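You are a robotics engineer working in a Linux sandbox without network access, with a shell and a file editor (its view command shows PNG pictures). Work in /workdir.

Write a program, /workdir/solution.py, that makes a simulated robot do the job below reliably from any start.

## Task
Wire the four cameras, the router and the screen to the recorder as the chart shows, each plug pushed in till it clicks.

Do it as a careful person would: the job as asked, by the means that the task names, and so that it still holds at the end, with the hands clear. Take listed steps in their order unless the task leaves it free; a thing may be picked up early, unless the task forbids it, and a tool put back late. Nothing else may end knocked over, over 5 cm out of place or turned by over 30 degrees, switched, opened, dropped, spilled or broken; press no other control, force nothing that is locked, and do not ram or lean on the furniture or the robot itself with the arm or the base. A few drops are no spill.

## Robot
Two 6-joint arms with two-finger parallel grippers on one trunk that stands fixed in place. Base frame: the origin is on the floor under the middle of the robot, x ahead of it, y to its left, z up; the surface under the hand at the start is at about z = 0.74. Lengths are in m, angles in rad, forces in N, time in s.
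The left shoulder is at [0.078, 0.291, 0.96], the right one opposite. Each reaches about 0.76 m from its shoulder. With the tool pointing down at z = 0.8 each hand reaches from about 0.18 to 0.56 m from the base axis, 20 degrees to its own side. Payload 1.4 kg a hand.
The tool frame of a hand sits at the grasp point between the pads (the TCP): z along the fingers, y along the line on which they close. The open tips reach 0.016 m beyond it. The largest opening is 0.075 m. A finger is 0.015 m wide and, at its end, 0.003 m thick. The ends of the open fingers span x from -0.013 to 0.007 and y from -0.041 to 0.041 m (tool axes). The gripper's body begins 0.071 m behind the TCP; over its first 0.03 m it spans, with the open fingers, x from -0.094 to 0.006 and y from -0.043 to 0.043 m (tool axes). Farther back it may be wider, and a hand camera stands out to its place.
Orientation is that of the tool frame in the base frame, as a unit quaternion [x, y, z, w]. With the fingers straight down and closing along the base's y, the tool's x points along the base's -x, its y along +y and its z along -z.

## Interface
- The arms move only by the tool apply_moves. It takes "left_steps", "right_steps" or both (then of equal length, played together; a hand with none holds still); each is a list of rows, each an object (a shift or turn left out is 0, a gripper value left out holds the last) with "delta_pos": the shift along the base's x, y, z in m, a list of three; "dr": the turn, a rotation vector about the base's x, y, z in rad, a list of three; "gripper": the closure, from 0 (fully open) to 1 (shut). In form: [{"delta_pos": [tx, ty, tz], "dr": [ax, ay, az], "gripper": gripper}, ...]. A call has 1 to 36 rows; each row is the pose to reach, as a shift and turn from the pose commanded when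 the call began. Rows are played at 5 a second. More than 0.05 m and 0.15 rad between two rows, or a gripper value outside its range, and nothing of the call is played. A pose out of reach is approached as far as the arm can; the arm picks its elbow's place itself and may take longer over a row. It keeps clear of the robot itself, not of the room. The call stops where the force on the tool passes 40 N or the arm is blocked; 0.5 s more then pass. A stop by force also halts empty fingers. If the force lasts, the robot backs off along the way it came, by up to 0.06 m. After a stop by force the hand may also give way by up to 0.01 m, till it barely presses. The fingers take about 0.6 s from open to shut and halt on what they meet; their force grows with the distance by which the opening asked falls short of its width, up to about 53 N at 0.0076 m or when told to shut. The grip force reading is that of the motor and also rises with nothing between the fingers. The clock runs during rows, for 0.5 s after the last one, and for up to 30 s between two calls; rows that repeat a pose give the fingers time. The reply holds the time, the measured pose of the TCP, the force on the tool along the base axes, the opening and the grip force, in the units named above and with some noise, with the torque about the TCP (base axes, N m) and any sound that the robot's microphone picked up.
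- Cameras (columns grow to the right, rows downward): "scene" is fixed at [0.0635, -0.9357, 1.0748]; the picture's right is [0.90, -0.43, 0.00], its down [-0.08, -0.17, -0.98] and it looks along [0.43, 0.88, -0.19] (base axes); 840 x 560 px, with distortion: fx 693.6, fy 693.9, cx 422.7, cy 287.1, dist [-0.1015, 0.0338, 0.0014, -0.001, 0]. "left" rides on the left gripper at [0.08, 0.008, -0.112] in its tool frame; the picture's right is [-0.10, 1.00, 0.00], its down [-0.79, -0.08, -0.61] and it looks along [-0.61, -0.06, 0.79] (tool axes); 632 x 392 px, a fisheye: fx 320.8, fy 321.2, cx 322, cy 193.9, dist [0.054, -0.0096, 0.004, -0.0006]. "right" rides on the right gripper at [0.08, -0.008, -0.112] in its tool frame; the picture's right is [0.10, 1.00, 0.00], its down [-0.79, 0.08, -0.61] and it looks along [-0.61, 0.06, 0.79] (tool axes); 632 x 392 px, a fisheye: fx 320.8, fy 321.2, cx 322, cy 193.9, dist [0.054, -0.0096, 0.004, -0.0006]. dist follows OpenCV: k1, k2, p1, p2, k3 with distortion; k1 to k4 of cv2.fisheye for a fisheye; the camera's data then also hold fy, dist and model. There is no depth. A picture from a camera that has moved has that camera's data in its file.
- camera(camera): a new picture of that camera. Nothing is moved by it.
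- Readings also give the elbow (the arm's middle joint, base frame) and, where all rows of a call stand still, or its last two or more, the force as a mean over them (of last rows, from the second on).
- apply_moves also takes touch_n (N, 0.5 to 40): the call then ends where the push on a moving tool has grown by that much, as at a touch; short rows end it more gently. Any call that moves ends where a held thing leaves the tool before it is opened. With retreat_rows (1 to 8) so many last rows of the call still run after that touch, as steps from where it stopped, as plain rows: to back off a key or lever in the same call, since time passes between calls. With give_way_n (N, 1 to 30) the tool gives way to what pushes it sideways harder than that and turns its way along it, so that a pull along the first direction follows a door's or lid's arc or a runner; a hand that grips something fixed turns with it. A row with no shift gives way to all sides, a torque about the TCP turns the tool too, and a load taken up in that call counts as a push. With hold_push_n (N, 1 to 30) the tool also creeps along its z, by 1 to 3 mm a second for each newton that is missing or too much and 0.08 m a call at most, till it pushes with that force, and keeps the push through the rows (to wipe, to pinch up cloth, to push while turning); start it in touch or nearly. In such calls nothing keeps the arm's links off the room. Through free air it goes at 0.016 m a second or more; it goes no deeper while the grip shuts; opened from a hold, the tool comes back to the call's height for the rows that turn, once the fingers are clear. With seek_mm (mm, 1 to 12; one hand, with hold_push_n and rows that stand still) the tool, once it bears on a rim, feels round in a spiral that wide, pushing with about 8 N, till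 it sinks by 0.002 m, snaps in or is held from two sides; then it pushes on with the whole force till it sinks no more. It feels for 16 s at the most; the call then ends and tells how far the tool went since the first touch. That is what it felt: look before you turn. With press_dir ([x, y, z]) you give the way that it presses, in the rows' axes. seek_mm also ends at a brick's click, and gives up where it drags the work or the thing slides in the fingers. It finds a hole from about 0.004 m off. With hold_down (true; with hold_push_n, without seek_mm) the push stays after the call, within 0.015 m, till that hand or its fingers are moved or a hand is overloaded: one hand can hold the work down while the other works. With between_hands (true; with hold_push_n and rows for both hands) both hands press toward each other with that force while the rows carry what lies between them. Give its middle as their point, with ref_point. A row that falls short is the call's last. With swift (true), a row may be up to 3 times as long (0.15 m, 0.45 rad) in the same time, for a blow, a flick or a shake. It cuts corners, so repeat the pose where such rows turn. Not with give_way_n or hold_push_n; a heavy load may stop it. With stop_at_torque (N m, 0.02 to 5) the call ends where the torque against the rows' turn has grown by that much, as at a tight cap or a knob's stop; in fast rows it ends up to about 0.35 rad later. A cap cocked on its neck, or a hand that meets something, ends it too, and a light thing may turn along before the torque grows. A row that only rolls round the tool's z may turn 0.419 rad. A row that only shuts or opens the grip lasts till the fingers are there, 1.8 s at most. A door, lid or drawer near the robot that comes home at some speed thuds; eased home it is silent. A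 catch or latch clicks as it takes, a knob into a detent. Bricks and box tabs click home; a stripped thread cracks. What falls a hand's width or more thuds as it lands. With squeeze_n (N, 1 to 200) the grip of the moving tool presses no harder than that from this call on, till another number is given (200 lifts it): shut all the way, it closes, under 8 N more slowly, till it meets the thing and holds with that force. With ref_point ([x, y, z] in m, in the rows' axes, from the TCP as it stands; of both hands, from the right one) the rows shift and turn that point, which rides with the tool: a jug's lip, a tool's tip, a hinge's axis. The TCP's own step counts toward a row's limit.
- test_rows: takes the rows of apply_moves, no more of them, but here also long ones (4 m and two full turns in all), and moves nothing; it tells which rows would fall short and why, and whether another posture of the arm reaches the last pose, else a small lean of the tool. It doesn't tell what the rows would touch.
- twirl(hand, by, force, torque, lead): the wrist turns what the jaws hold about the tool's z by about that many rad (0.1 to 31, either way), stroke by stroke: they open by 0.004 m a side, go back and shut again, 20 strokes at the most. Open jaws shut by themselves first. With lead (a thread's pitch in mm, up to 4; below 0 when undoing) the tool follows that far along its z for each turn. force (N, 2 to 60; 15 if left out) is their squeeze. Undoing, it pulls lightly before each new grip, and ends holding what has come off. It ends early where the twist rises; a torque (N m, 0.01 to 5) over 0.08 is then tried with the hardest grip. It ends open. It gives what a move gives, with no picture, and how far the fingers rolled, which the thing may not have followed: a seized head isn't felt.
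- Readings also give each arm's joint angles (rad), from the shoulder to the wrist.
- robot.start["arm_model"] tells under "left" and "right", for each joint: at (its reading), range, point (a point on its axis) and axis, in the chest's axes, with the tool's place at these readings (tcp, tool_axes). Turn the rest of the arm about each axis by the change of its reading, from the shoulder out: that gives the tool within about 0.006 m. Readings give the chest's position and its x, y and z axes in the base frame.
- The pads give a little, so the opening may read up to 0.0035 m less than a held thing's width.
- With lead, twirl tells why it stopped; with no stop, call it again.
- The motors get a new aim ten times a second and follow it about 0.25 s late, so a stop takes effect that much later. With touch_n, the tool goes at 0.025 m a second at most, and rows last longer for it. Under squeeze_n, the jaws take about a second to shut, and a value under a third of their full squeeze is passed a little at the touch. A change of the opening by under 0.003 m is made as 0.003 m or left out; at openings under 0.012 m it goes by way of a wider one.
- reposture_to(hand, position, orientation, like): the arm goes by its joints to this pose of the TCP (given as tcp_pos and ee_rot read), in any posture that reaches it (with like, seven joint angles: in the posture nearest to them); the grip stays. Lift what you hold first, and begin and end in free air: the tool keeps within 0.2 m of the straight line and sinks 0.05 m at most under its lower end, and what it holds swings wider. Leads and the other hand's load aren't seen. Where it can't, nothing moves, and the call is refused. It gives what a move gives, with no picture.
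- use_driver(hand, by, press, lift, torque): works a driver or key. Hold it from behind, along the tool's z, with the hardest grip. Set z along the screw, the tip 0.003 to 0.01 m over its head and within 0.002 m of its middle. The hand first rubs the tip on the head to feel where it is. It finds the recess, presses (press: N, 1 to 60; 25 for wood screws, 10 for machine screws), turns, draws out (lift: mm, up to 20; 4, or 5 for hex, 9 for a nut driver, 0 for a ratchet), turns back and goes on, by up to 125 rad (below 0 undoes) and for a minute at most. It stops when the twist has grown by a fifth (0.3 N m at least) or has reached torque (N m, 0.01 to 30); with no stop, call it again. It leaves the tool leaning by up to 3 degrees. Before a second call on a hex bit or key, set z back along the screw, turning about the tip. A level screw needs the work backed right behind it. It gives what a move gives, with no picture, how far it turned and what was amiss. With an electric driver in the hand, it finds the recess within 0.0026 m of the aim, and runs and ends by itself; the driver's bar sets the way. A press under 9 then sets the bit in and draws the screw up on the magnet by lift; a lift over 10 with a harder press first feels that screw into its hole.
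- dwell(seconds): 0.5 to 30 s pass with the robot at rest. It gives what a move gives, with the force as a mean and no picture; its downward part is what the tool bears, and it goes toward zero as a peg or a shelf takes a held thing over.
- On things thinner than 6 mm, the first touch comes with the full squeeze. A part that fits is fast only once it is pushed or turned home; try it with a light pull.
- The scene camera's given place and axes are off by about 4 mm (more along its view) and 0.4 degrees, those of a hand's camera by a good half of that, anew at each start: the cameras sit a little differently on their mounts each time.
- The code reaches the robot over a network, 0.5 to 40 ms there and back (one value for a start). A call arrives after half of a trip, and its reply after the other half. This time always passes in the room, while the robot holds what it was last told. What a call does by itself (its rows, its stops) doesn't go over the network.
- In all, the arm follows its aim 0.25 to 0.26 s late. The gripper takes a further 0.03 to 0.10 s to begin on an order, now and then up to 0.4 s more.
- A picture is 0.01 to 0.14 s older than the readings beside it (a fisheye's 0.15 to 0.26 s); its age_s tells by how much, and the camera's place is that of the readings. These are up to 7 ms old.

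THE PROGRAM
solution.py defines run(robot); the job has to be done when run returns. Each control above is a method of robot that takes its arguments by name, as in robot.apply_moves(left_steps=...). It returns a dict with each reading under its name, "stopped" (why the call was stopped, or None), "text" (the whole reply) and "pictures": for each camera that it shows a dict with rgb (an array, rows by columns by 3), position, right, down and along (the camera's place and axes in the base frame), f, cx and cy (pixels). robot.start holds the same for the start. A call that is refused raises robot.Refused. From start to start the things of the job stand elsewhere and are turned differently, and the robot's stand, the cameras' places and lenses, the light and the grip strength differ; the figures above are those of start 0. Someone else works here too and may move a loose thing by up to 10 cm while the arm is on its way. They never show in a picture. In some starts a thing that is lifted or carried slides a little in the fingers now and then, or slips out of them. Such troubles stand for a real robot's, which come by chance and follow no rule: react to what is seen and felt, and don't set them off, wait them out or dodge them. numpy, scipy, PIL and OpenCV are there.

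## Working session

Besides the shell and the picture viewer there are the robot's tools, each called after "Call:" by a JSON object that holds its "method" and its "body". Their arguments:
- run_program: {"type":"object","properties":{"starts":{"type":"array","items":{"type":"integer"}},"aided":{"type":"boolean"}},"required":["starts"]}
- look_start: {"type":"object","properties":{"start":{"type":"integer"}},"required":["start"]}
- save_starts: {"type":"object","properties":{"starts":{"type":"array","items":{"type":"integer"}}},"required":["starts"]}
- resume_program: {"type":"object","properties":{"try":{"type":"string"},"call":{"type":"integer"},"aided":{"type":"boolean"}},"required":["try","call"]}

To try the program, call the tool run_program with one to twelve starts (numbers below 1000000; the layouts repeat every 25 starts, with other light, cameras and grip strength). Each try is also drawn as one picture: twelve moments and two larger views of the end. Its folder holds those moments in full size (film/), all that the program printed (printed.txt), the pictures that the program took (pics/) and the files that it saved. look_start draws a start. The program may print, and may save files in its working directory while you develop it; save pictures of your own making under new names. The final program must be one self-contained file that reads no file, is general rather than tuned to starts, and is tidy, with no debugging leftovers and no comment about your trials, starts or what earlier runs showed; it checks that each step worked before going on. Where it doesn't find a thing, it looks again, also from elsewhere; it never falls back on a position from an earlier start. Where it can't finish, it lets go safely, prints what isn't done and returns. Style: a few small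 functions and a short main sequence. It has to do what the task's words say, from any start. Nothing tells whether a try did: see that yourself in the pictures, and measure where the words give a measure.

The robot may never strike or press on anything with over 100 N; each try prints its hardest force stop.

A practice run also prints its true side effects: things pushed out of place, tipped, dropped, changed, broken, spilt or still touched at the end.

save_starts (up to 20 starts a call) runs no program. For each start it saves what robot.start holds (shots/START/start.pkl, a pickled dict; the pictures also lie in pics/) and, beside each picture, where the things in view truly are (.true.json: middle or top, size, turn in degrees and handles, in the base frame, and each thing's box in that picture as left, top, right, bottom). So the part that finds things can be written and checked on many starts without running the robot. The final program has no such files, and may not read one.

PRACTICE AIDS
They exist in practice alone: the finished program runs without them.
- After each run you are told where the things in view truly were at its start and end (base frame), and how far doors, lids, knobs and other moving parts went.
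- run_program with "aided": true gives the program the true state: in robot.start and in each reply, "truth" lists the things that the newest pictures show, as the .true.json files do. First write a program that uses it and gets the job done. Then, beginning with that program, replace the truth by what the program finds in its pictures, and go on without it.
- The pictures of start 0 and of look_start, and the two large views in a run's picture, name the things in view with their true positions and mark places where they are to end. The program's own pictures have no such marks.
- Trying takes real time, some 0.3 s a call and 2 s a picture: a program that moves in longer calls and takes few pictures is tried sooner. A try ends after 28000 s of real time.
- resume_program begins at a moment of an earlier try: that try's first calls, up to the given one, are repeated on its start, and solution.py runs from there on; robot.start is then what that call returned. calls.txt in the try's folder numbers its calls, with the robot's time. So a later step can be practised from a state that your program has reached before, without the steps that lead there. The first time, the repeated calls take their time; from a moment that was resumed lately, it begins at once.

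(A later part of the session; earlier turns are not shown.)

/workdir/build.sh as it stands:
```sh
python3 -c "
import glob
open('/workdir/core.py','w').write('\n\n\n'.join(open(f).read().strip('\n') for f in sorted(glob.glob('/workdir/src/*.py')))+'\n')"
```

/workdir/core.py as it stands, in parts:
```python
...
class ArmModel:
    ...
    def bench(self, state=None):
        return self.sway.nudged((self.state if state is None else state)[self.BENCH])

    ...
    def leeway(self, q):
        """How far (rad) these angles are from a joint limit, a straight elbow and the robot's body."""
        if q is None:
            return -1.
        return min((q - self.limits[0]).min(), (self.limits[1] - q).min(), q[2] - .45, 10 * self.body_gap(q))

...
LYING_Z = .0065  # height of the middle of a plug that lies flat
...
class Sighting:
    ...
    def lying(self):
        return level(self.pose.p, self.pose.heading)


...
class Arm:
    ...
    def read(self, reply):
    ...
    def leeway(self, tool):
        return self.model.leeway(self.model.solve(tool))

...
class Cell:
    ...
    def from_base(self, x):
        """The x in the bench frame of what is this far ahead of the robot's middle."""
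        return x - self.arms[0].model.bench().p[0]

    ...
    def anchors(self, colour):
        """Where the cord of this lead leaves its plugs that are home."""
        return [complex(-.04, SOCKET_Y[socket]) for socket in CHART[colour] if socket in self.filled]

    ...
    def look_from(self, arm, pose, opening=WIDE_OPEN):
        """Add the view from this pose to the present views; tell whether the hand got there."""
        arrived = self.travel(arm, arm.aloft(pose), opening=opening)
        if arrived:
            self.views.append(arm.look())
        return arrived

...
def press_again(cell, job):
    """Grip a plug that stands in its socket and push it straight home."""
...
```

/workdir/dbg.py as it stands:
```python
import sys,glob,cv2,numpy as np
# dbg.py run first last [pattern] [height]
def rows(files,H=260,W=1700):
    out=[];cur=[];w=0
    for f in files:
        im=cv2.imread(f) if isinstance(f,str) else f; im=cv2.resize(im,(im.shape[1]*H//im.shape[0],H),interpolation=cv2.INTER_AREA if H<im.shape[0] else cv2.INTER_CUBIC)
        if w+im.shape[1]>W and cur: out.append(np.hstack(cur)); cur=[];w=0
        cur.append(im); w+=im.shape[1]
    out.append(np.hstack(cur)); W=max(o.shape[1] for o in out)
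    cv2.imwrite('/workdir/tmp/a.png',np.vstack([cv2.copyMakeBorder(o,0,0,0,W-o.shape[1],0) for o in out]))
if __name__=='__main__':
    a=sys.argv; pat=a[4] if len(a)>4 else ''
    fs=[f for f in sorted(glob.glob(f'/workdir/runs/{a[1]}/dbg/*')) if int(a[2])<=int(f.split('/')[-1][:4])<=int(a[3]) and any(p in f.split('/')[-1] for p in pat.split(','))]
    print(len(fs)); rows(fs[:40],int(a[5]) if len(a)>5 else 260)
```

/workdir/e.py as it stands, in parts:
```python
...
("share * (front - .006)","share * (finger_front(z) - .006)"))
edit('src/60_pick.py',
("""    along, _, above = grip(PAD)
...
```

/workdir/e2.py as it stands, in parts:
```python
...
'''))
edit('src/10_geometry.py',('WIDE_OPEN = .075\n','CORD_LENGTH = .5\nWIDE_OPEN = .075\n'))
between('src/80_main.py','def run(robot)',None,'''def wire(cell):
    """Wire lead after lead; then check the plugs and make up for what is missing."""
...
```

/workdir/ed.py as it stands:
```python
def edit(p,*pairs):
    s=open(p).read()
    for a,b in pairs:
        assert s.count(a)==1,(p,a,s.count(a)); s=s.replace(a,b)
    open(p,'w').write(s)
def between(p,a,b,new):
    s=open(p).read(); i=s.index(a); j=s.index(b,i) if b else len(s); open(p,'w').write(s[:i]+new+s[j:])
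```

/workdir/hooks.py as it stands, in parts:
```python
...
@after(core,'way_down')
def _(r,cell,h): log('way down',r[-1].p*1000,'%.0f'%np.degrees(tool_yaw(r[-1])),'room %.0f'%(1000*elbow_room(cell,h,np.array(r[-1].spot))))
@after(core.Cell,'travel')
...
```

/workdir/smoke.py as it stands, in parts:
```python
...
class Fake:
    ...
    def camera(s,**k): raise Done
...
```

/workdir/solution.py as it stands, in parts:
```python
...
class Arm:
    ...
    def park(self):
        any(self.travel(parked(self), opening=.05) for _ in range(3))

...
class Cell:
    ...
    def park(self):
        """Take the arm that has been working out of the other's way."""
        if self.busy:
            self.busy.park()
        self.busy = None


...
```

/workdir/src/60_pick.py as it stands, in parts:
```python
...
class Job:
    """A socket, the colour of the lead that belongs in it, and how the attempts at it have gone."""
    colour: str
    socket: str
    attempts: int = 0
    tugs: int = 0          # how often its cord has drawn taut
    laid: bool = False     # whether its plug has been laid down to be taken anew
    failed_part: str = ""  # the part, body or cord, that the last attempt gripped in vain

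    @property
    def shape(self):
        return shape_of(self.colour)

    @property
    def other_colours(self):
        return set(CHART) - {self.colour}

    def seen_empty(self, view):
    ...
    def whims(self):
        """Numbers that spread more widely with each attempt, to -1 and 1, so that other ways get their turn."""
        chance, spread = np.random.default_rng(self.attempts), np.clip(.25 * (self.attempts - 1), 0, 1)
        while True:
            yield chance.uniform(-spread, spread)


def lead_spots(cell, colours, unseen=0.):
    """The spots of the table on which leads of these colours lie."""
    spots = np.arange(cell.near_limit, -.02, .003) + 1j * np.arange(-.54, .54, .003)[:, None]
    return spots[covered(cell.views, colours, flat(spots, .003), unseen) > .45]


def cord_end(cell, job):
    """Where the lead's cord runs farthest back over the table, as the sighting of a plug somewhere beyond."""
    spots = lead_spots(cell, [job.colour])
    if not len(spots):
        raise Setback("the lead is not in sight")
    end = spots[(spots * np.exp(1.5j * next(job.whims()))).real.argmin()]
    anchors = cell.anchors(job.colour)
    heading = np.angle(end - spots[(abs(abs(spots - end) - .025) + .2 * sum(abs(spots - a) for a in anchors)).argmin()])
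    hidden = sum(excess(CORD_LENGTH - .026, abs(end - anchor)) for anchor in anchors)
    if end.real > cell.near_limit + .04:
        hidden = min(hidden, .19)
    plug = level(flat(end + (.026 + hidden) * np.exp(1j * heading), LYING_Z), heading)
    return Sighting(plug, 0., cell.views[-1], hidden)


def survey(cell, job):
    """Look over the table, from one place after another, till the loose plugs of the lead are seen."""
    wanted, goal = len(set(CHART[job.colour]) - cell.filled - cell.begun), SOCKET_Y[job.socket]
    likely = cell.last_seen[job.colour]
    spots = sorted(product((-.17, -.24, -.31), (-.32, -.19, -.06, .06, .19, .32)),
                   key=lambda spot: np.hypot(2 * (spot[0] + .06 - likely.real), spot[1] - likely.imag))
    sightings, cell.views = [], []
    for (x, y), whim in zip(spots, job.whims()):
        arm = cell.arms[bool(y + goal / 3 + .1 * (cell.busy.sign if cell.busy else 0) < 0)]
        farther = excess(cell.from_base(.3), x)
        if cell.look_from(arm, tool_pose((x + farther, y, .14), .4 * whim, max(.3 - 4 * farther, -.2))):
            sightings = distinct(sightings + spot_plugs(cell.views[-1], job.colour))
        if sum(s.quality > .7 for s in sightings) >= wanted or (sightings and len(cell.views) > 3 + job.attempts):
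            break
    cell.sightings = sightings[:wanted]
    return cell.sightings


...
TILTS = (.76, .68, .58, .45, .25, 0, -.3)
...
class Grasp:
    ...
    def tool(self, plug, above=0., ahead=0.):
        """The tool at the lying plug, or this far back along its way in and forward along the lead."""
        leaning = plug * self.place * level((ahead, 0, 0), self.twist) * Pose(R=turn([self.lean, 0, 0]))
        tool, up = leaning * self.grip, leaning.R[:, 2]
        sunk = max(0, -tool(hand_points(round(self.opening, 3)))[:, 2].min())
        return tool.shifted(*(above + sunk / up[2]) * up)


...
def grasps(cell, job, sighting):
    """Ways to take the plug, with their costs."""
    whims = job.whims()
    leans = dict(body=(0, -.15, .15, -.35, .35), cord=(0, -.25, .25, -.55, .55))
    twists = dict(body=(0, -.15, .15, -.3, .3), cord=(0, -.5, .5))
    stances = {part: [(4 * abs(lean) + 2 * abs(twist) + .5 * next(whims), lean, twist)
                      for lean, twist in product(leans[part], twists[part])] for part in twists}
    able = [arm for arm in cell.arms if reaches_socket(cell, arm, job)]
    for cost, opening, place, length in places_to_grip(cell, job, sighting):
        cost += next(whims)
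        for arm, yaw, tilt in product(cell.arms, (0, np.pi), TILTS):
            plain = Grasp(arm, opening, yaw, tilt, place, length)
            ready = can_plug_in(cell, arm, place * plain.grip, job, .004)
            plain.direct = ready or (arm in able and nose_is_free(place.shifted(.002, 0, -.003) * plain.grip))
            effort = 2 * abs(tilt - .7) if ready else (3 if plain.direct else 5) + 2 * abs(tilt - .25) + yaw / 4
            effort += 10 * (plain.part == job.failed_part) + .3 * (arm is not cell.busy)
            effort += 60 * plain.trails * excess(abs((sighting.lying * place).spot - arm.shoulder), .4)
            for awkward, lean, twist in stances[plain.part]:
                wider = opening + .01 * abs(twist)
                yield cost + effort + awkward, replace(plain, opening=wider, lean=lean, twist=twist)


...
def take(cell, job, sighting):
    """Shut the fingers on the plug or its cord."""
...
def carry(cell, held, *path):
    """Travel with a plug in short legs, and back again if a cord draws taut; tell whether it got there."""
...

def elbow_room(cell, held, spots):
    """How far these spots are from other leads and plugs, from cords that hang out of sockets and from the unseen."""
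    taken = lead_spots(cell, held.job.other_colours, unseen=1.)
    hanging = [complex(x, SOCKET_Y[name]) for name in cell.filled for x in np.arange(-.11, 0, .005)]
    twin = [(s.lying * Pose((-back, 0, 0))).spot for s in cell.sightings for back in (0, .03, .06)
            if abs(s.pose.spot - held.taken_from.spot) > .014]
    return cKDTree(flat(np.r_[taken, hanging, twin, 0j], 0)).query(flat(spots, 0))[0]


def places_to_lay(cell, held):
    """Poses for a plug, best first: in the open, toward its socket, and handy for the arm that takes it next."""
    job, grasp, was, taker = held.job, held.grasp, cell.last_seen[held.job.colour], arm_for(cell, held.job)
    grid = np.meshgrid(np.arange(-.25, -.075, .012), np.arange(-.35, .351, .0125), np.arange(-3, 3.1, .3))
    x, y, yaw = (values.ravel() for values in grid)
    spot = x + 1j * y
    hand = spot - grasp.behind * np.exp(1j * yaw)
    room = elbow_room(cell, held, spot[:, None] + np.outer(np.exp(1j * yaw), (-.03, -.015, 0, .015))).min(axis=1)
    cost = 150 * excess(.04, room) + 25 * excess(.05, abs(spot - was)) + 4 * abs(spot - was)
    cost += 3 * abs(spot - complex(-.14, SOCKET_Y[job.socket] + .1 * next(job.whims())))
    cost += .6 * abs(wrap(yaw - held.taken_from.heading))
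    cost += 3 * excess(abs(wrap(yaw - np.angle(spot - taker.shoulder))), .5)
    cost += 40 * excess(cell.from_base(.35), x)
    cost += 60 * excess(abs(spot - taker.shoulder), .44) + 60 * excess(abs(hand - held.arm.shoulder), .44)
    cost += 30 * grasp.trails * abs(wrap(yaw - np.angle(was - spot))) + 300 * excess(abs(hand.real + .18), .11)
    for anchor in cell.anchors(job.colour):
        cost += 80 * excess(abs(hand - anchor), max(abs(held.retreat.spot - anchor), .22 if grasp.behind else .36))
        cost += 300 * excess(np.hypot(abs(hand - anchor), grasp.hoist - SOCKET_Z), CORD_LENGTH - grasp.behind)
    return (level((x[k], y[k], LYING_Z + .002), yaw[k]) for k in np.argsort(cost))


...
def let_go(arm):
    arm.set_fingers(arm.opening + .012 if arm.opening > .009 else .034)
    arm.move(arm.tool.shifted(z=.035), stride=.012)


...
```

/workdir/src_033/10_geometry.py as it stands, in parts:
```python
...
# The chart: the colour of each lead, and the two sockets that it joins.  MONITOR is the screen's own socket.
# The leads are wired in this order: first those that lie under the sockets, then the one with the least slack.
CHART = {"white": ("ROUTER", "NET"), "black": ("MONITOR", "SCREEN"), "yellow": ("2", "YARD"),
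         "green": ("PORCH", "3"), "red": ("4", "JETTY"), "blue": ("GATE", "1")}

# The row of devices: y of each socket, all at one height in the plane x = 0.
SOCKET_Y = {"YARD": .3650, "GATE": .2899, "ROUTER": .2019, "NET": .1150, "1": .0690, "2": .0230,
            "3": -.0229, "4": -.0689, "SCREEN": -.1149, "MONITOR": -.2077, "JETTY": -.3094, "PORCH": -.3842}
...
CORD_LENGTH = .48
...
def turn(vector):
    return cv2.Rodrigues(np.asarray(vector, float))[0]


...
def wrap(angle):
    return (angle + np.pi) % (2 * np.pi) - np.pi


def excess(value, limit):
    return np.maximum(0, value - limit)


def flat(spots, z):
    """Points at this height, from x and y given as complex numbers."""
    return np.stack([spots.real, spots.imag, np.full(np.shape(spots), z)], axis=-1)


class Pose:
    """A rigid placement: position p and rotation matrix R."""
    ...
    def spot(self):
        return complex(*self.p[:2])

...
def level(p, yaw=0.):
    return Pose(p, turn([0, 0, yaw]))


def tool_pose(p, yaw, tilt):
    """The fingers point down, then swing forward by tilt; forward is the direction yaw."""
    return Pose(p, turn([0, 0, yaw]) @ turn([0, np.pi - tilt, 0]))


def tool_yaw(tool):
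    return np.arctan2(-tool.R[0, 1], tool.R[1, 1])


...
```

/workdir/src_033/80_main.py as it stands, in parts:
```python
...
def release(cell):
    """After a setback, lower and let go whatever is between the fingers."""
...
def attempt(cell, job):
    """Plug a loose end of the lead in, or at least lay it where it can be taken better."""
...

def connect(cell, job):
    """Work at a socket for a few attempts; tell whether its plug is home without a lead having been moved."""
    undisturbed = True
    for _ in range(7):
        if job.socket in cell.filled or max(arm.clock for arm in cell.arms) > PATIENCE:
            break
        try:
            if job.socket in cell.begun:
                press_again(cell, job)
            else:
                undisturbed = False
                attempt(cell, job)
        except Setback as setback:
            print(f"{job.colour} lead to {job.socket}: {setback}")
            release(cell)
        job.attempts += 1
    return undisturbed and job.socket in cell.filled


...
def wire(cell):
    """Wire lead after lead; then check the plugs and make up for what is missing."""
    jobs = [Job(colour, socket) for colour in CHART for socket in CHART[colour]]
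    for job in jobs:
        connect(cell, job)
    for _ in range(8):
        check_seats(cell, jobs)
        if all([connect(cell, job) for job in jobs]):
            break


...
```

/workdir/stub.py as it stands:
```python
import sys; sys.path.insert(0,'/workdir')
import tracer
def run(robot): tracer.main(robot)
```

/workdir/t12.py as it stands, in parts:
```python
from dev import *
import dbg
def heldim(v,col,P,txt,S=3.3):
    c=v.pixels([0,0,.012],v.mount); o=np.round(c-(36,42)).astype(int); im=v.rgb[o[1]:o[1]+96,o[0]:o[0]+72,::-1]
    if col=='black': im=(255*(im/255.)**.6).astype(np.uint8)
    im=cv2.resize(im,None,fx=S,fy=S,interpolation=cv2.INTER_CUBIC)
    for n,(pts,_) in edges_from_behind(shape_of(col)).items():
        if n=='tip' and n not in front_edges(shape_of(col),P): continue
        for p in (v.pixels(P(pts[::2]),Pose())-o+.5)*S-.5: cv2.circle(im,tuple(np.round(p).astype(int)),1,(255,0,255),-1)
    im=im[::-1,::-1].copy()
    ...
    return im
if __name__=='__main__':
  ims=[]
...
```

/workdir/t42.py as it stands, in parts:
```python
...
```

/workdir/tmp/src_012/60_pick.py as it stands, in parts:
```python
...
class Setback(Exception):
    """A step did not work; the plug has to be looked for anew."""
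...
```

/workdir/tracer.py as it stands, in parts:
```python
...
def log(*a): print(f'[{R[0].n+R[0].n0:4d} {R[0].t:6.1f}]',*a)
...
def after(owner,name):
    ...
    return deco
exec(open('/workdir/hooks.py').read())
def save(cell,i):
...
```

View /workdir/runs/034_start140/film.png

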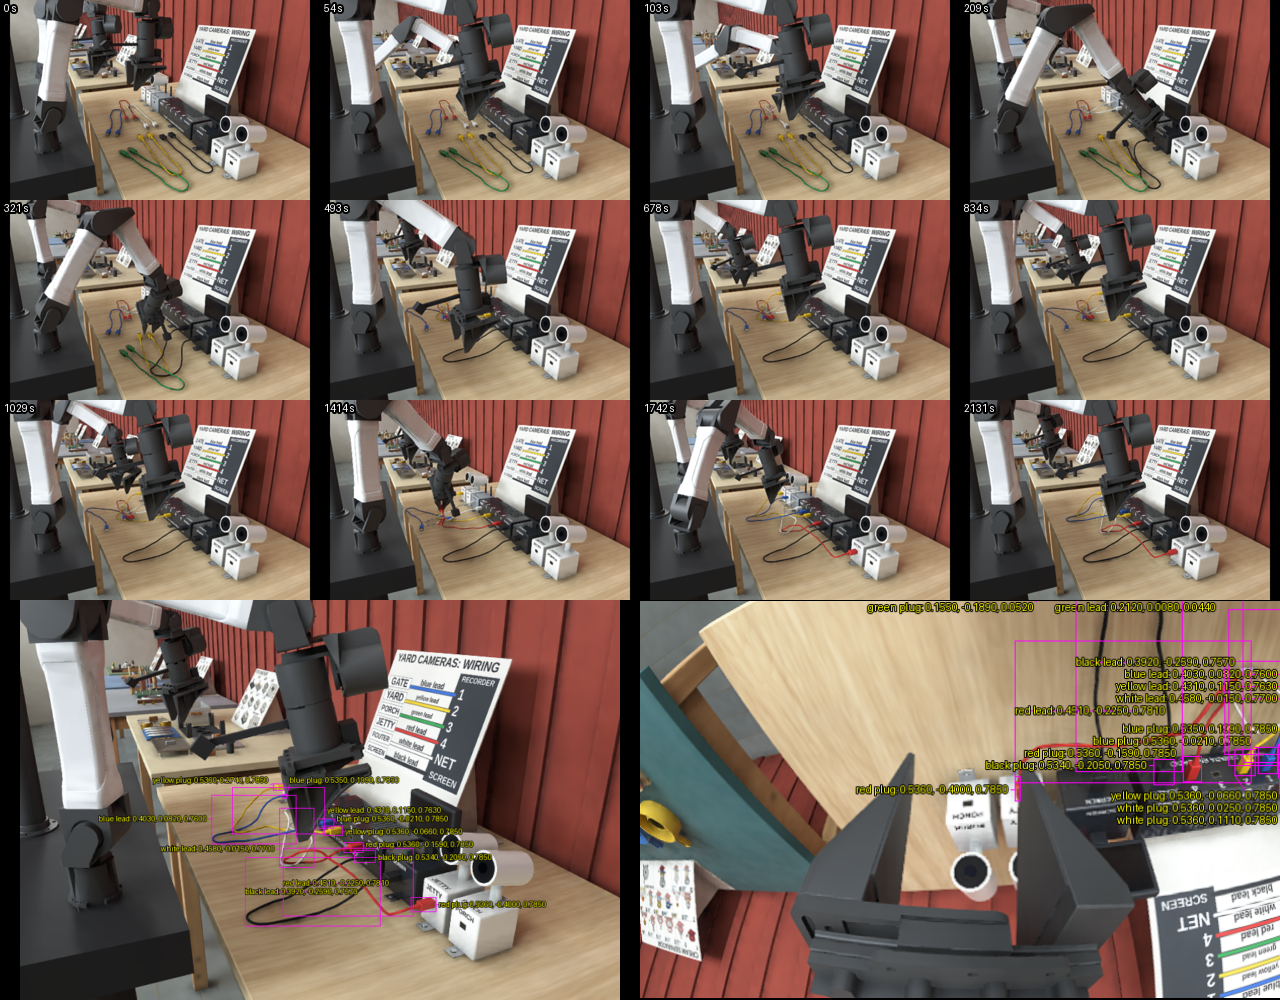

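```bash
cd /workdir && cat tv.py; ls runs/034_start140/views | awk '$1>"0210" && $1<"0305"' | tr '\n' ' '; python3 t42.py 034/140:1-20 034/140:212-228 034/140:254-260 034/140:266-273
```

```text
# tv.py run n... : hand views (nearest at or before n), upright, small
from dev import *
from dbg import rows
import glob
run=sys.argv[1]; ns=sorted(int(f[-8:-4]) for f in glob.glob(f'runs/{run}/views/*')); ims=[]
want=[]
for a in sys.argv[2:]:
    if '-' in a: lo,hi=map(int,a.split('-')); want+=[k for k in ns if lo<=k<=hi]
    else: want.append(max(k for k in ns if k<=int(a)))
for n in want:
    v=load_view(run,n); im=overlay(v,[]); cv2.putText(im,f'{n} {v.side[0]}',(3,24),0,.9,(0,255,0),2); ims.append(im[60:] if 0 else im)
rows(ims,210 if len(ims)>12 else 260 if len(ims)>6 else 350)
0212.pkl 0214.pkl 0216.pkl 0218.pkl 0225.pkl 0227.pkl 0233.pkl 0235.pkl 0237.pkl 0239.pkl 0241.pkl 0243.pkl 0245.pkl 0247.pkl 0249.pkl 0254.pkl 0256.pkl 0259.pkl 0261.pkl 0268.pkl 0270.pkl 0276.pkl 0278.pkl 0280.pkl 0282.pkl 0284.pkl 0286.pkl 0288.pkl 0290.pkl 0292.pkl 0294.pkl 0299.pkl 0302.pkl 0304.pkl 
```

View /workdir/tmp/a.png

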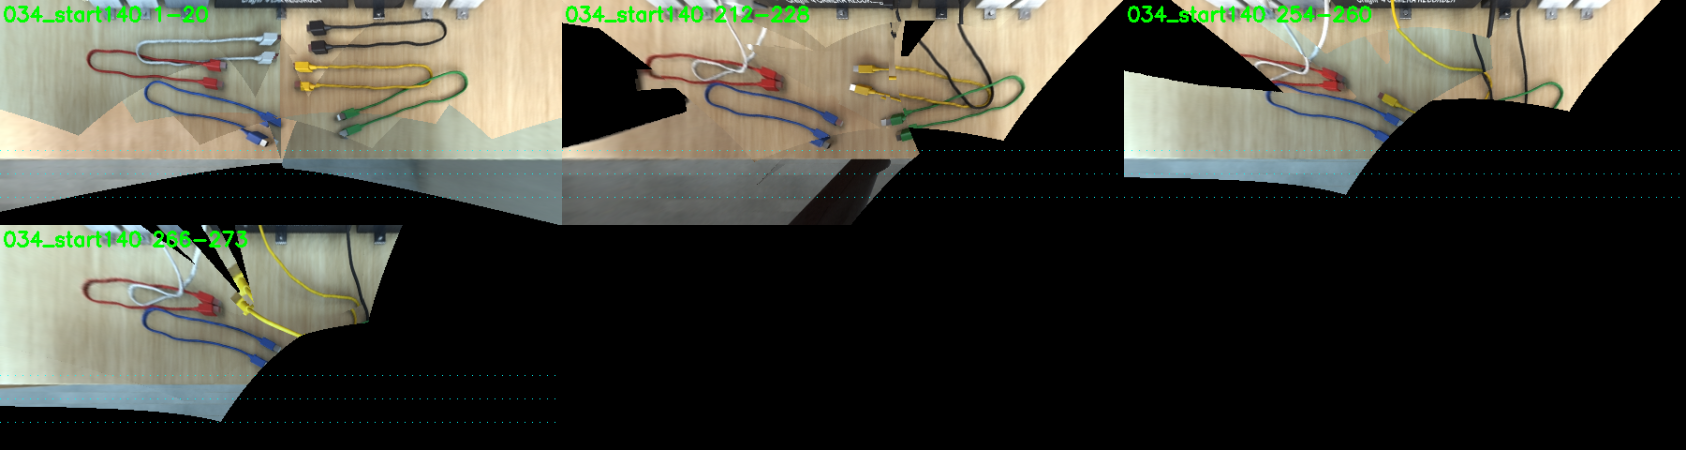

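```bash
cd /workdir && cat > t46.py <<'EOF'
import re,glob,sys
for d in sorted(d for r in sys.argv[1:] for d in glob.glob(f'runs/{r}_*')):
    L=open(d+'/out.txt').read().split('\n'); first={}; n={}; cur=None; leads={}
    for l in L:
        if '] leads' in l: leads=eval(l.split('leads ')[1])
        m=re.search(r"===== \d+ \('(\w+)', '(\w+)'",l)
        if m: cur=m.group(2)
        m=re.search(r"grasp . at \[ *(-?\d+)\. +(-?\d+)\.\] (-?\d+)",l)
        if m and cur not in first: first[cur]=f'{m.group(1)},{m.group(2)}'
        if re.search(r'PLUGGED|\] laid|lead to',l): n[cur]=n.get(cur,0)+1
    print(d[5:8],d[-3:],' | '.join(f"{c[0]} {leads.get(c,''):>9}>"+' '.join(f"{first.get(s,'-'):>9}x{n.get(s,0)}" for s in so) for c,so in (('yellow',('YARD',)),('green',('PORCH','3')),('red',('4','JETTY')),('blue',('GATE','1')))))
EOF
python3 t46.py 030 034; grep -n "^CHART" -A1 src_0*/10_geometry.py | cut -c1-200
```

```text
030 101 y          >  -216,70x2 | g          > -167,-34x1  -220,-43x1 | r          >  -135,52x1 -190,-121x1 | b          > -198,124x1   -240,99x1
030 102 y          >   -94,75x1 | g          > -208,-63x1  -239,-88x1 | r          >  -144,87x3 -162,-118x1 | b          > -197,116x1  -222,120x1
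030 108 y          >  -169,74x2 | g          >-211,-102x1  -236,-76x1 | r          > -123,125x2   -216,48x6 | b          >  -206,21x1   -228,80x1
030 110 y          >  -190,56x2 | g          > -199,-39x1  -235,-48x1 | r          > -122,156x3   -216,65x2 | b          >  -115,59x1   -154,54x1
030 111 y          >  -161,65x1 | g          >  -239,36x1  -253,-34x1 | r          >  -142,32x2   -235,18x9 | b          > -191,135x8  -234,247x1
030 113 y          >   -159,0x1 | g          > -191,109x1   -214,61x1 | r          >   -91,51x1    -176,7x1 | b          >-250,-188x1  -289,151x1
030 115 y          >  -170,67x1 | g          > -183,184x1 -354,-167x13 | r          > -134,145x3  -170,130x1 | b          > -210,118x1  -283,146x1
030 116 y          >  -55,-21x2 | g          > -162,-50x1  -186,-55x1 | r          > -164,141x3  -203,156x1 | b          >  -236,46x3   -251,71x1
030 118 y          >  -193,66x3 | g          > -229,-76x1  -257,-83x1 | r          > -142,137x1   -27,-86x10 | b          > -169,159x3  -267,108x1
030 120 y          >   -70,86x1 | g          >  -204,-5x1  -248,-18x1 | r          >  -150,73x3 -118,-117x1 | b          >  -252,61x1   -289,59x1
030 122 y          > -229,-49x2 | g          >  -145,55x1    -175,0x1 | r          > -126,154x1 -178,-109x1 | b          > -186,116x1  -268,132x1
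030 124 y          >  -194,60x2 | g          >-196,-124x1 -256,-121x2 | r          > -131,143x2  -140,-97x1 | b          >   -78,33x2  -278,327x30
034 127 y -143,-130>  -139,26x1 | g  -206,-66> -208,-63x1  -239,-77x1 | r   -129,75>  -130,78x3  -185,122x1 | b   -221,60>  -223,63x11  -148,167x1
034 133 y -119,-146>  -186,-9x3 | g -207,-104>-214,-116x1  -244,-91x1 | r  -123,125> -123,127x4  -136,135x1 | b   -200,20>  -193,30x1   -235,58x1
034 135 y  -145,-54>  -190,58x2 | g  -199,-40> -199,-39x1  -235,-59x1 | r  -118,155> -125,159x4   -40,-99x7 | b  -193,153> -211,173x1  -226,159x1
034 136 y  -145,-54>  -166,-3x1 | g   -237,34>  -238,37x1  -257,-30x1 | r   -164,32>  -134,11x3  -199,-10x1 | b  -192,138> -191,130x2  -231,174x1
034 138 y  -148,-63>  -164,-6x1 | g  -212,-86>  -237,61x1   -228,27x11 | r   -152,33>  -115,51x4   -45,127x7 | b   -219,96>  -215,80x1  -228,156x1
034 140 y  -145,-55>  -198,28x1 | g -225,-140>        -x14         -x8 | r  -143,145> -134,146x4  -278,-59x2 | b   -236,23> -146,135x3  -267,138x1
034 141 y  -47,-135>   -35,11x4 | g  -164,-47> -174,-63x1  -194,-97x1 | r  -158,139> -158,146x2   -27,-41x3 | b   -213,30>   -214,7x1   -262,14x1
034 143 y  -145,-54>  -194,72x3 | g  -211,-85> -223,-78x1  -251,-77x1 | r  -156,123> -139,136x1   -19,-83x15 | b   -221,62> -170,153x3   -233,72x1
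034 145 y  -126,-55>   -62,64x2 | g   -204,-5>  -204,-5x1  -240,-13x1 | r   -130,73>  -147,69x3   -60,-96x1 | b    -250,0>  -224,38x3   -286,61x1
034 147 y -134,-118> -248,-13x2 | g  -212,-18> -212,-16x1  -220,-84x1 | r  -145,148> -126,154x3  -173,102x2 | b  -245,133> -273,132x1  -422,492x4
034 148 y -146,-137> -156,-22x1 | g  -181,-43> -204,-34x1  -243,-49x1 | r  -152,101> -130,110x1   -196,57x1 | b   -235,70> -336,-30x4  -379,-13x2
034 149 y  -145,-54>  -187,69x2 | g -196,-123>-196,-124x3 -277,-103x4 | r  -144,143> -132,142x2   -90,-76x4 | b   -255,90>  -172,-2x1   -415,-8x3
src_014/10_geometry.py:16:CHART = {"white": ("NET", "ROUTER"), "black": ("SCREEN", "MONITOR"), "blue": ("1", "GATE"),
src_014/10_geometry.py-17-         "red": ("4", "JETTY"), "yellow": ("2", "YARD"), "green": ("3", "PORCH")}
--
src_016/10_geometry.py:17:CHART = {"white": ("ROUTER", "NET"), "black": ("MONITOR", "SCREEN"), "blue": ("GATE", "1"),
src_016/10_geometry.py-18-         "red": ("4", "JETTY"), "yellow": ("2", "YARD"), "green": ("PORCH", "3")}
--
src_018/10_geometry.py:19:CHART = {"white": ("ROUTER", "NET"), "black": ("MONITOR", "SCREEN"), "blue": ("GATE", "1"),
src_018/10_geometry.py-20-         "red": ("4", "JETTY"), "yellow": ("2", "YARD"), "green": ("PORCH", "3")}
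--
src_027/10_geometry.py:19:CHART = {"white": ("ROUTER", "NET"), "black": ("MONITOR", "SCREEN"), "blue": ("GATE", "1"),
src_027/10_geometry.py-20-         "red": ("4", "JETTY"), "yellow": ("2", "YARD"), "green": ("PORCH", "3")}
--
src_030/10_geometry.py:20:CHART = {"white": ("ROUTER", "NET"), "black": ("MONITOR", "SCREEN"), "yellow": ("2", "YARD"),
src_030/10_geometry.py-21-         "green": ("PORCH", "3"), "red": ("4", "JETTY"), "blue": ("GATE", "1")}
--
src_033/10_geometry.py:20:CHART = {"white": ("ROUTER", "NET"), "black": ("MONITOR", "SCREEN"), "yellow": ("2", "YARD"),
src_033/10_geometry.py-21-         "green": ("PORCH", "3"), "red": ("4", "JETTY"), "blue": ("GATE", "1")}
```

```bash
cd /workdir && cat > src/62_haul.py <<'EOF'
# ---------------------------------------------------------------- moving a whole lead

HALF_LEAD = .25  # from the middle of a lead to its plugs


def find_middle(cell, job):
    """The spot of a loose lead that is farthest from its plugs, and the direction in which these lie from it."""
    sightings = survey(cell, job)
    if not sightings:
        raise Setback("its plugs are not in sight")
    x, y, _ = sightings[0].lying((-.2, 0, 0))
    cell.look_from(job.hand, tool_pose((max(x - .05, cell.from_base(.3)), y, .14), 0, .3))
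    spots = lead_spots(cell, [job.colour])
    plugs = np.array([sighting.pose.spot for sighting in sightings])
    distances = abs(spots[:, None] - plugs).min(axis=1)
    if not any(abs(distances - .2) < .08):
        raise Setback("its middle is not in sight")
    middle = spots[(distances * (distances < .28)).argmax()]
    return middle, np.angle(plugs.mean() - middle)


def dangling(arm, spot, z, yaw):
    """A pose over this spot, turned as near to this yaw as the wrist allows; the higher, the more it leans outward."""
    bearing = np.angle(spot - arm.shoulder)
    roll = np.clip(wrap(bearing - yaw), -1.7, 1.7)
    return tool_pose(flat(spot, z), bearing, .15 + 1.6 * z) * Pose(R=turn([0, 0, roll]))


def open_spot(cell, job):
    """A bare spot of the table before the recorder, within the hand's reach."""
    spots = (np.arange(-.22, -.13, .01) + 1j * np.arange(-.1, .2, .01)[:, None]).ravel()
    cost = 10 * excess(.07, elbow_room(cell, job, spots)) + abs(spots + .17)
    cost += 10 * excess(abs(spots - job.hand.shoulder), .48) + 10 * excess(cell.from_base(.29), spots.real)
    return spots[cost.argmin()]


def haul(cell, job, onward):
    """Lift a loose lead by its middle till it hangs free, and lay it down on top of the others, middle to the right.

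    The middle ends this far to the right of a bare spot.
    """
    arm = job.hand
    middle, heading = find_middle(cell, job)
    end = open_spot(cell, job) - 1j * onward
    held = take(cell, job, plug_beyond(cell, job, middle, HALF_LEAD - .026))
    yaw, height = tool_yaw(arm.tool), min(held.grasp.behind + .05, .36)
    out = complex(max(-.17, cell.from_base(.3)), arm.tool.p[1] - .1 * np.sin(heading))
    if not carry(cell, held, dangling(arm, out, .1, yaw), dangling(arm, out, height, yaw)):
        raise Setback("the lead could not be lifted")
    if arm.opening < .001:
        raise Setback("the lead slipped out of the fingers")
    arc = [(HALF_LEAD, height), (HALF_LEAD - .02, .25), (.15, .21), (.06, .13), (.015, .06), (0, .025)]
    if not carry(cell, held, *(dangling(arm, end + 1j * y, z, yaw + np.pi / 2 - heading) for y, z in arc)):
        raise Setback("the lead could not be laid where it should")
    let_go(arm)
    cell.last_seen[job.colour] = end + 1j * HALF_LEAD
EOF
cat > tmp/e1.py <<'EOF'
from ed import *
between('src/60_pick.py','def cord_end(','def survey(','''def plug_beyond(cell, job, end, hidden):
    """The sighting of a plug as it would lie if its cord ran straight on from this spot for the hidden length."""
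    spots = lead_spots(cell, [job.colour])
    detour = sum(abs(spots - anchor) for anchor in cell.anchors(job.colour))
    heading = np.angle(end - spots[(abs(abs(spots - end) - .025) + .2 * detour).argmin()])
    plug = level(flat(end + (.026 + hidden) * np.exp(1j * heading), LYING_Z), heading)
    return Sighting(plug, 0., cell.views[-1], hidden)


def cord_end(cell, job):
    """Where the lead's cord runs farthest back over the table, as the sighting of a plug somewhere beyond."""
    spots = lead_spots(cell, [job.colour])
    if not len(spots):
        raise Setback("the lead is not in sight")
    end = spots[(spots * np.exp(1.5j * next(job.whims()))).real.argmin()]
    hidden = sum(excess(CORD_LENGTH - .026, abs(end - anchor)) for anchor in cell.anchors(job.colour))
    return plug_beyond(cell, job, end, min(hidden, .19) if end.real > cell.near_limit + .04 else hidden)


''')
edit('src/60_pick.py',
("""    failed_part: str = ""  # the part, body or cord, that the last attempt gripped in vain
""","""    failed_part: str = ""  # the part, body or cord, that the last attempt gripped in vain
    hand: Arm = None       # the arm that has to take the lead, where it matters
"""),
("product(cell.arms, (0, np.pi), TILTS)","product([job.hand] if job.hand else cell.arms, (0, np.pi), TILTS)"),
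("""def elbow_room(cell, held, spots):
    \"\"\"How far these spots are from other leads and plugs, from cords that hang out of sockets and from the unseen.\"\"\"
    taken = lead_spots(cell, held.job.other_colours, unseen=1.)
    hanging = [complex(x, SOCKET_Y[name]) for name in cell.filled for x in np.arange(-.11, 0, .005)]
    twin = [(s.lying * Pose((-back, 0, 0))).spot for s in cell.sightings for back in (0, .03, .06)
            if abs(s.pose.spot - held.taken_from.spot) > .014]
    return cKDTree(flat(np.r_[taken, hanging, twin, 0j], 0)).query(flat(spots, 0))[0]
""","""def elbow_room(cell, job, spots, more=()):
    \"\"\"How far these spots are from other leads, from cords that hang out of sockets, from the unseen and from more.\"\"\"
    taken = lead_spots(cell, job.other_colours, unseen=1.)
    hanging = [complex(x, SOCKET_Y[name]) for name in cell.filled for x in np.arange(-.11, 0, .005)]
    return cKDTree(flat(np.r_[taken, hanging, more, 0j], 0)).query(flat(spots, 0))[0]
"""),
("""    room = elbow_room(cell, held, spot[:, None] + np.outer(np.exp(1j * yaw), (-.03, -.015, 0, .015))).min(axis=1)
""","""    twin = [(s.lying * Pose((-back, 0, 0))).spot for s in cell.sightings for back in (0, .03, .06)
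            if abs(s.pose.spot - held.taken_from.spot) > .014]
    room = elbow_room(cell, job, spot[:, None] + np.outer(np.exp(1j * yaw), (-.03, -.015, 0, .015)), twin).min(axis=1)
"""))
edit('src/10_geometry.py',
("""# The leads are wired in this order: first those that lie under the sockets, then the one with the least slack.
CHART = {"white": ("ROUTER", "NET"), "black": ("MONITOR", "SCREEN"), "yellow": ("2", "YARD"),
         "green": ("PORCH", "3"), "red": ("4", "JETTY"), "blue": ("GATE", "1")}
""","""CHART = {"blue": ("GATE", "1"), "yellow": ("YARD", "2"), "green": ("PORCH", "3"),
         "red": ("JETTY", "4"), "white": ("ROUTER", "NET"), "black": ("MONITOR", "SCREEN")}
# The order of work: the leads that lie under the sockets come before those that would hang over them,
# and green is made fast at one end before yellow is drawn past it.
ORDER = "ROUTER", "NET", "PORCH", "MONITOR", "SCREEN", "2", "YARD", "3", "JETTY", "4", "GATE", "1"
"""))
edit('src/80_main.py',
("""def connect(cell, job):
""","""def succeeds(step, cell, job, *more):
    \"\"\"Take a step of a job; tell whether it went without a setback.\"\"\"
    try:
        step(cell, job, *more)
        return True
    except Setback as setback:
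        print(f"{job.colour} lead to {job.socket}: {setback}")
        release(cell)
        return False
    finally:
        job.attempts += 1


def bring_across(cell, job):
    \"\"\"Move a lead from under those on the left to the right; each arm takes it half of the way.\"\"\"
    for arm, onward in zip(cell.arms, (0, HALF_LEAD)):
        leg = replace(job, hand=arm)
        if not any(succeeds(haul, cell, leg, onward) for _ in range(4)):
            return


def connect(cell, job):
"""),
("""        try:
            if job.socket in cell.begun:
                press_again(cell, job)
            else:
                undisturbed = False
                attempt(cell, job)
        except Setback as setback:
            print(f"{job.colour} lead to {job.socket}: {setback}")
            release(cell)
        job.attempts += 1
""","""        undisturbed &= job.socket in cell.begun
        succeeds(press_again if job.socket in cell.begun else attempt, cell, job)
"""),
("""    jobs = [Job(colour, socket) for colour in CHART for socket in CHART[colour]]
    for job in jobs:
""","""    jobs = [Job(colour, socket) for socket in ORDER for colour in CHART if socket in CHART[colour]]
    for job in jobs:
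        if job.socket == "JETTY" and cell.last_seen[job.colour].imag > -.05:
            bring_across(cell, job)
"""))
edit('hooks.py',("elbow_room(cell,h,np","elbow_room(cell,h.job,np"))
open('hooks.py','a').write('''
def scene(tag):
    os.makedirs('dbg',exist_ok=True); im=R[0].camera(camera='scene')['pictures']['scene']['rgb'][100:480,100:760,::-1].copy()
    cv2.putText(im,f'{R[0].n+R[0].n0} {tag}',(3,24),0,.9,(0,255,0),2); cv2.imwrite(f'dbg/{R[0].n+R[0].n0:04d}_scene_{tag}.jpg',im,[1,92])
@after(core,'find_middle')
def _(r,cell,j): log('middle',j.hand.side,np.round(r[0]*1000),'%.0f'%np.degrees(r[1]))
@after(core,'open_spot')
def _(r,cell,j): log('open spot',np.round(r*1000),'room %.0f'%(1000*elbow_room(cell,j,np.array(r))))
@after(core,'haul')
def _(r,cell,j,o): log('HAULED',j.hand.side)
@after(core,'carry')
def _(r,cell,h,*p):
    if h.job.hand:
        log('hauling',r,h.arm.tool.p*1000,h.arm.opening,(h.arm.lag*1000).round())
        if p[-1].p[2]>.2: scene('high')
''')
EOF
python3 -c "exec(open('tmp/e1.py').read())"; sh build.sh; python3 smoke.py -l
cat > t47.py <<'EOF'
from dev import *
import glob
for d in sorted(glob.glob('runs/034_*')):
    cell=pickle.load(open(sorted(glob.glob(d+'/state_*'))[0],'rb'))[0]; L,Rr=cell.arms; x=max(-.17,cell.from_base(.3))
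    o=[]
    for arm,ys in ((L,(.55,.4,.25,.05)),(Rr,(.1,0,-.1,-.28))):
        for y in ys:
            b=np.angle(complex(x,y)-arm.shoulder)
            o.append('/'.join('%.0f'%(10*min(arm.leeway(dangling(arm,np.complex128(complex(x,y)),z,b+w)) for w in (-1.7,0,1.7))) for z in (.025,.13,.25,.36)))
    print(d[-3:],cell.arms[0].model.bench().p[:2]*1000,' '.join(o))
print(L.model.limits)
EOF
python3 t47.py
```

```text
127 [434.7 -45.8] 3/5/5/5 2/3/5/5 3/4/5/5 2/5/5/5 3/4/4/4 3/5/5/5 4/5/5/5 3/3/5/5
133 [ 495.2 -136.5] 5/5/5/5 4/5/5/5 4/5/5/5 4/4/4/4 5/5/5/5 5/5/5/5 5/5/5/5 5/5/5/5
135 [477.9 -51.6] 5/5/5/5 3/4/5/5 4/5/5/5 3/5/5/4 4/4/4/4 5/5/5/5 5/5/5/5 4/4/5/5
136 [503.1 -85. ] 5/5/5/5 5/5/6/5 5/5/5/5 5/5/5/5 5/5/5/5 5/5/5/5 5/5/5/5 5/5/5/5
138 [553.9 -34.7] 4/4/4/4 5/5/5/5 5/5/5/5 4/4/4/4 4/4/4/4 5/5/5/4 5/5/5/5 5/5/5/5
140 [560.6 -90.2] 5/5/5/5 5/5/5/5 5/5/5/5 5/5/5/4 4/4/4/4 5/5/5/5 5/5/5/5 5/5/5/5
141 [ 542.4 -145.1] 5/5/5/5 5/5/5/5 4/4/4/4 4/4/4/3 5/5/5/5 5/5/5/5 5/5/5/5 5/5/5/5
143 [541.4 -39.2] 4/4/4/4 5/5/5/5 4/5/5/5 4/4/4/4 4/4/4/4 4/4/4/4 4/4/4/4 4/4/5/4
145 [ 501.3 -187.6] 4/5/5/5 5/5/5/5 4/4/4/4 3/4/4/1 3/5/5/5 3/5/5/5 2/3/4/5 4/5/5/5
147 [537.3 -47.9] 5/5/5/5 5/5/5/5 5/5/5/5 5/5/5/5 4/4/4/4 4/4/4/4 5/5/5/4 5/5/5/5
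148 [547.8   5.6] 4/4/4/4 5/5/5/5 5/5/5/5 4/4/4/4 2/4/4/-10 5/5/5/5 5/5/5/5 5/5/5/5
149 [446.6 -92.6] 3/5/5/5 2/2/4/5 3/5/5/5 2/4/4/4 3/4/4/4 3/4/4/4 3/5/5/5 2/4/5/5
[[-2.6 -1.5  0.  -1.5  0.  -2.1]
 [ 3.   2.1  3.1  1.5  3.1  2.1]]smoke ok
```

```bash
cd /workdir && cat >> hooks.py <<'EOF'
if os.path.exists('/workdir/tmp/quick'):
    def wire(cell):
        CELL[0]=cell; j=Job('red','JETTY'); core.bring_across(cell,j); cell.park(); core.survey(cell,j)
    core.wire=wire
EOF
touch tmp/quick; cp stub.py solution.py; python3 smoke.py
```

```text
smoke ok
```

Call:
{"method": "run_program", "body": {"starts": [143,149]}}

```text
start 143: the program ran to its end; ended at 164 s after 87 calls; force stops 0; side effects: none; picture: runs/035_start143/film.png
truly, at the start (base frame, m): blue lead middle [0.25, 0.15, 0.742]; blue plug middle [0.292, 0.005, 0.746], turned -156.0 degrees; blue plug middle [0.329, 0.022, 0.746], turned -156.0 degrees; yellow lead middle [0.404, -0.243, 0.743]; yellow plug middle [0.384, -0.094, 0.746], turned 0.0 degrees; yellow plug middle [0.424, -0.094, 0.746], turned 0.0 degrees; green lead middle [0.284, -0.266, 0.743]; green plug middle [0.3, -0.116, 0.746], turned -14.0 degrees; green plug middle [0.338, -0.125, 0.746], turned -14.0 degrees; red lead middle [0.446, 0.222, 0.743]; red plug middle [0.37, 0.093, 0.746], turned 162.0 degrees; red plug middle [0.416, 0.07, 0.747], turned 162.0 degrees; white lead middle [0.455, 0.139, 0.744]; white plug middle [0.431, -0.011, 0.746], turned -179.0 degrees; white plug middle [0.471, -0.01, 0.746], turned 178.0 degrees; black lead middle [0.497, -0.272, 0.743]
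truly, at the end (base frame, m): blue lead middle [0.25, 0.15, 0.742]; blue plug middle [0.292, 0.005, 0.746], turned -156.0 degrees; blue plug middle [0.329, 0.022, 0.746], turned -156.0 degrees; yellow lead middle [0.404, -0.243, 0.743]; yellow plug middle [0.384, -0.094, 0.746], turned 0.0 degrees; yellow plug middle [0.424, -0.094, 0.746], turned 0.0 degrees; green lead middle [0.284, -0.266, 0.743]; green plug middle [0.3, -0.116, 0.746], turned -14.0 degrees; green plug middle [0.338, -0.125, 0.746], turned -14.0 degrees; red lead middle [0.423, -0.144, 0.744]; red plug middle [0.463, 0.005, 0.746], turned -5.0 degrees; red plug middle [0.41, 0.004, 0.746], turned -6.0 degrees; white lead middle [0.382, 0.279, 0.744]; white plug middle [0.411, 0.142, 0.748], turned -3.0 degrees; white plug middle [0.435, 0.137, 0.747], turned 29.0 degrees; black lead middle [0.497, -0.272, 0.743]

start 149: the program ran to its end; ended at 190 s after 103 calls; force stops 0; side effects: none; picture: runs/035_start149/film.png
truly, at the start (base frame, m): blue lead middle [0.248, 0.137, 0.743]; blue plug middle [0.176, 0.005, 0.746], turned 159.0 degrees; blue plug middle [0.213, -0.009, 0.746], turned 159.0 degrees; yellow lead middle [0.304, -0.293, 0.743]; yellow plug middle [0.284, -0.144, 0.746], turned 0.0 degrees; yellow plug middle [0.324, -0.144, 0.746], turned 0.0 degrees; green lead middle [0.221, -0.36, 0.743]; green plug middle [0.213, -0.209, 0.746], turned -5.0 degrees; green plug middle [0.253, -0.212, 0.746], turned -5.0 degrees; red lead middle [0.334, 0.198, 0.744]; red plug middle [0.286, 0.056, 0.746], turned 171.0 degrees; red plug middle [0.323, 0.046, 0.746], turned 171.0 degrees; white lead middle [0.363, 0.189, 0.745]; white plug middle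 [0.383, 0.047, 0.746], turned -161.0 degrees; white plug middle [0.414, 0.043, 0.746], turned -166.0 degrees; black lead middle [0.373, -0.311, 0.743]
truly, at the end (base frame, m): blue lead middle [0.247, 0.138, 0.743]; blue plug middle [0.176, 0.005, 0.746], turned 159.0 degrees; blue plug middle [0.213, -0.009, 0.746], turned 159.0 degrees; yellow lead middle [0.304, -0.292, 0.743]; yellow plug middle [0.284, -0.144, 0.746], turned 0.0 degrees; yellow plug middle [0.324, -0.142, 0.746], turned -1.0 degrees; green lead middle [0.221, -0.36, 0.743]; green plug middle [0.213, -0.209, 0.746], turned -5.0 degrees; green plug middle [0.253, -0.212, 0.746], turned -5.0 degrees; red lead middle [0.32, -0.106, 0.758]; red plug middle [0.281, 0.05, 0.746], turned -179.0 degrees; red plug middle [0.338, 0.027, 0.748], turned -164.0 degrees; white lead middle [0.28, 0.009, 0.751]; white plug middle [0.298, 0.175, 0.746], turned 157.0 degrees; white plug middle [0.368, 0.105, 0.75], turned 178.0 degrees; black lead middle [0.373, -0.311, 0.743]
```

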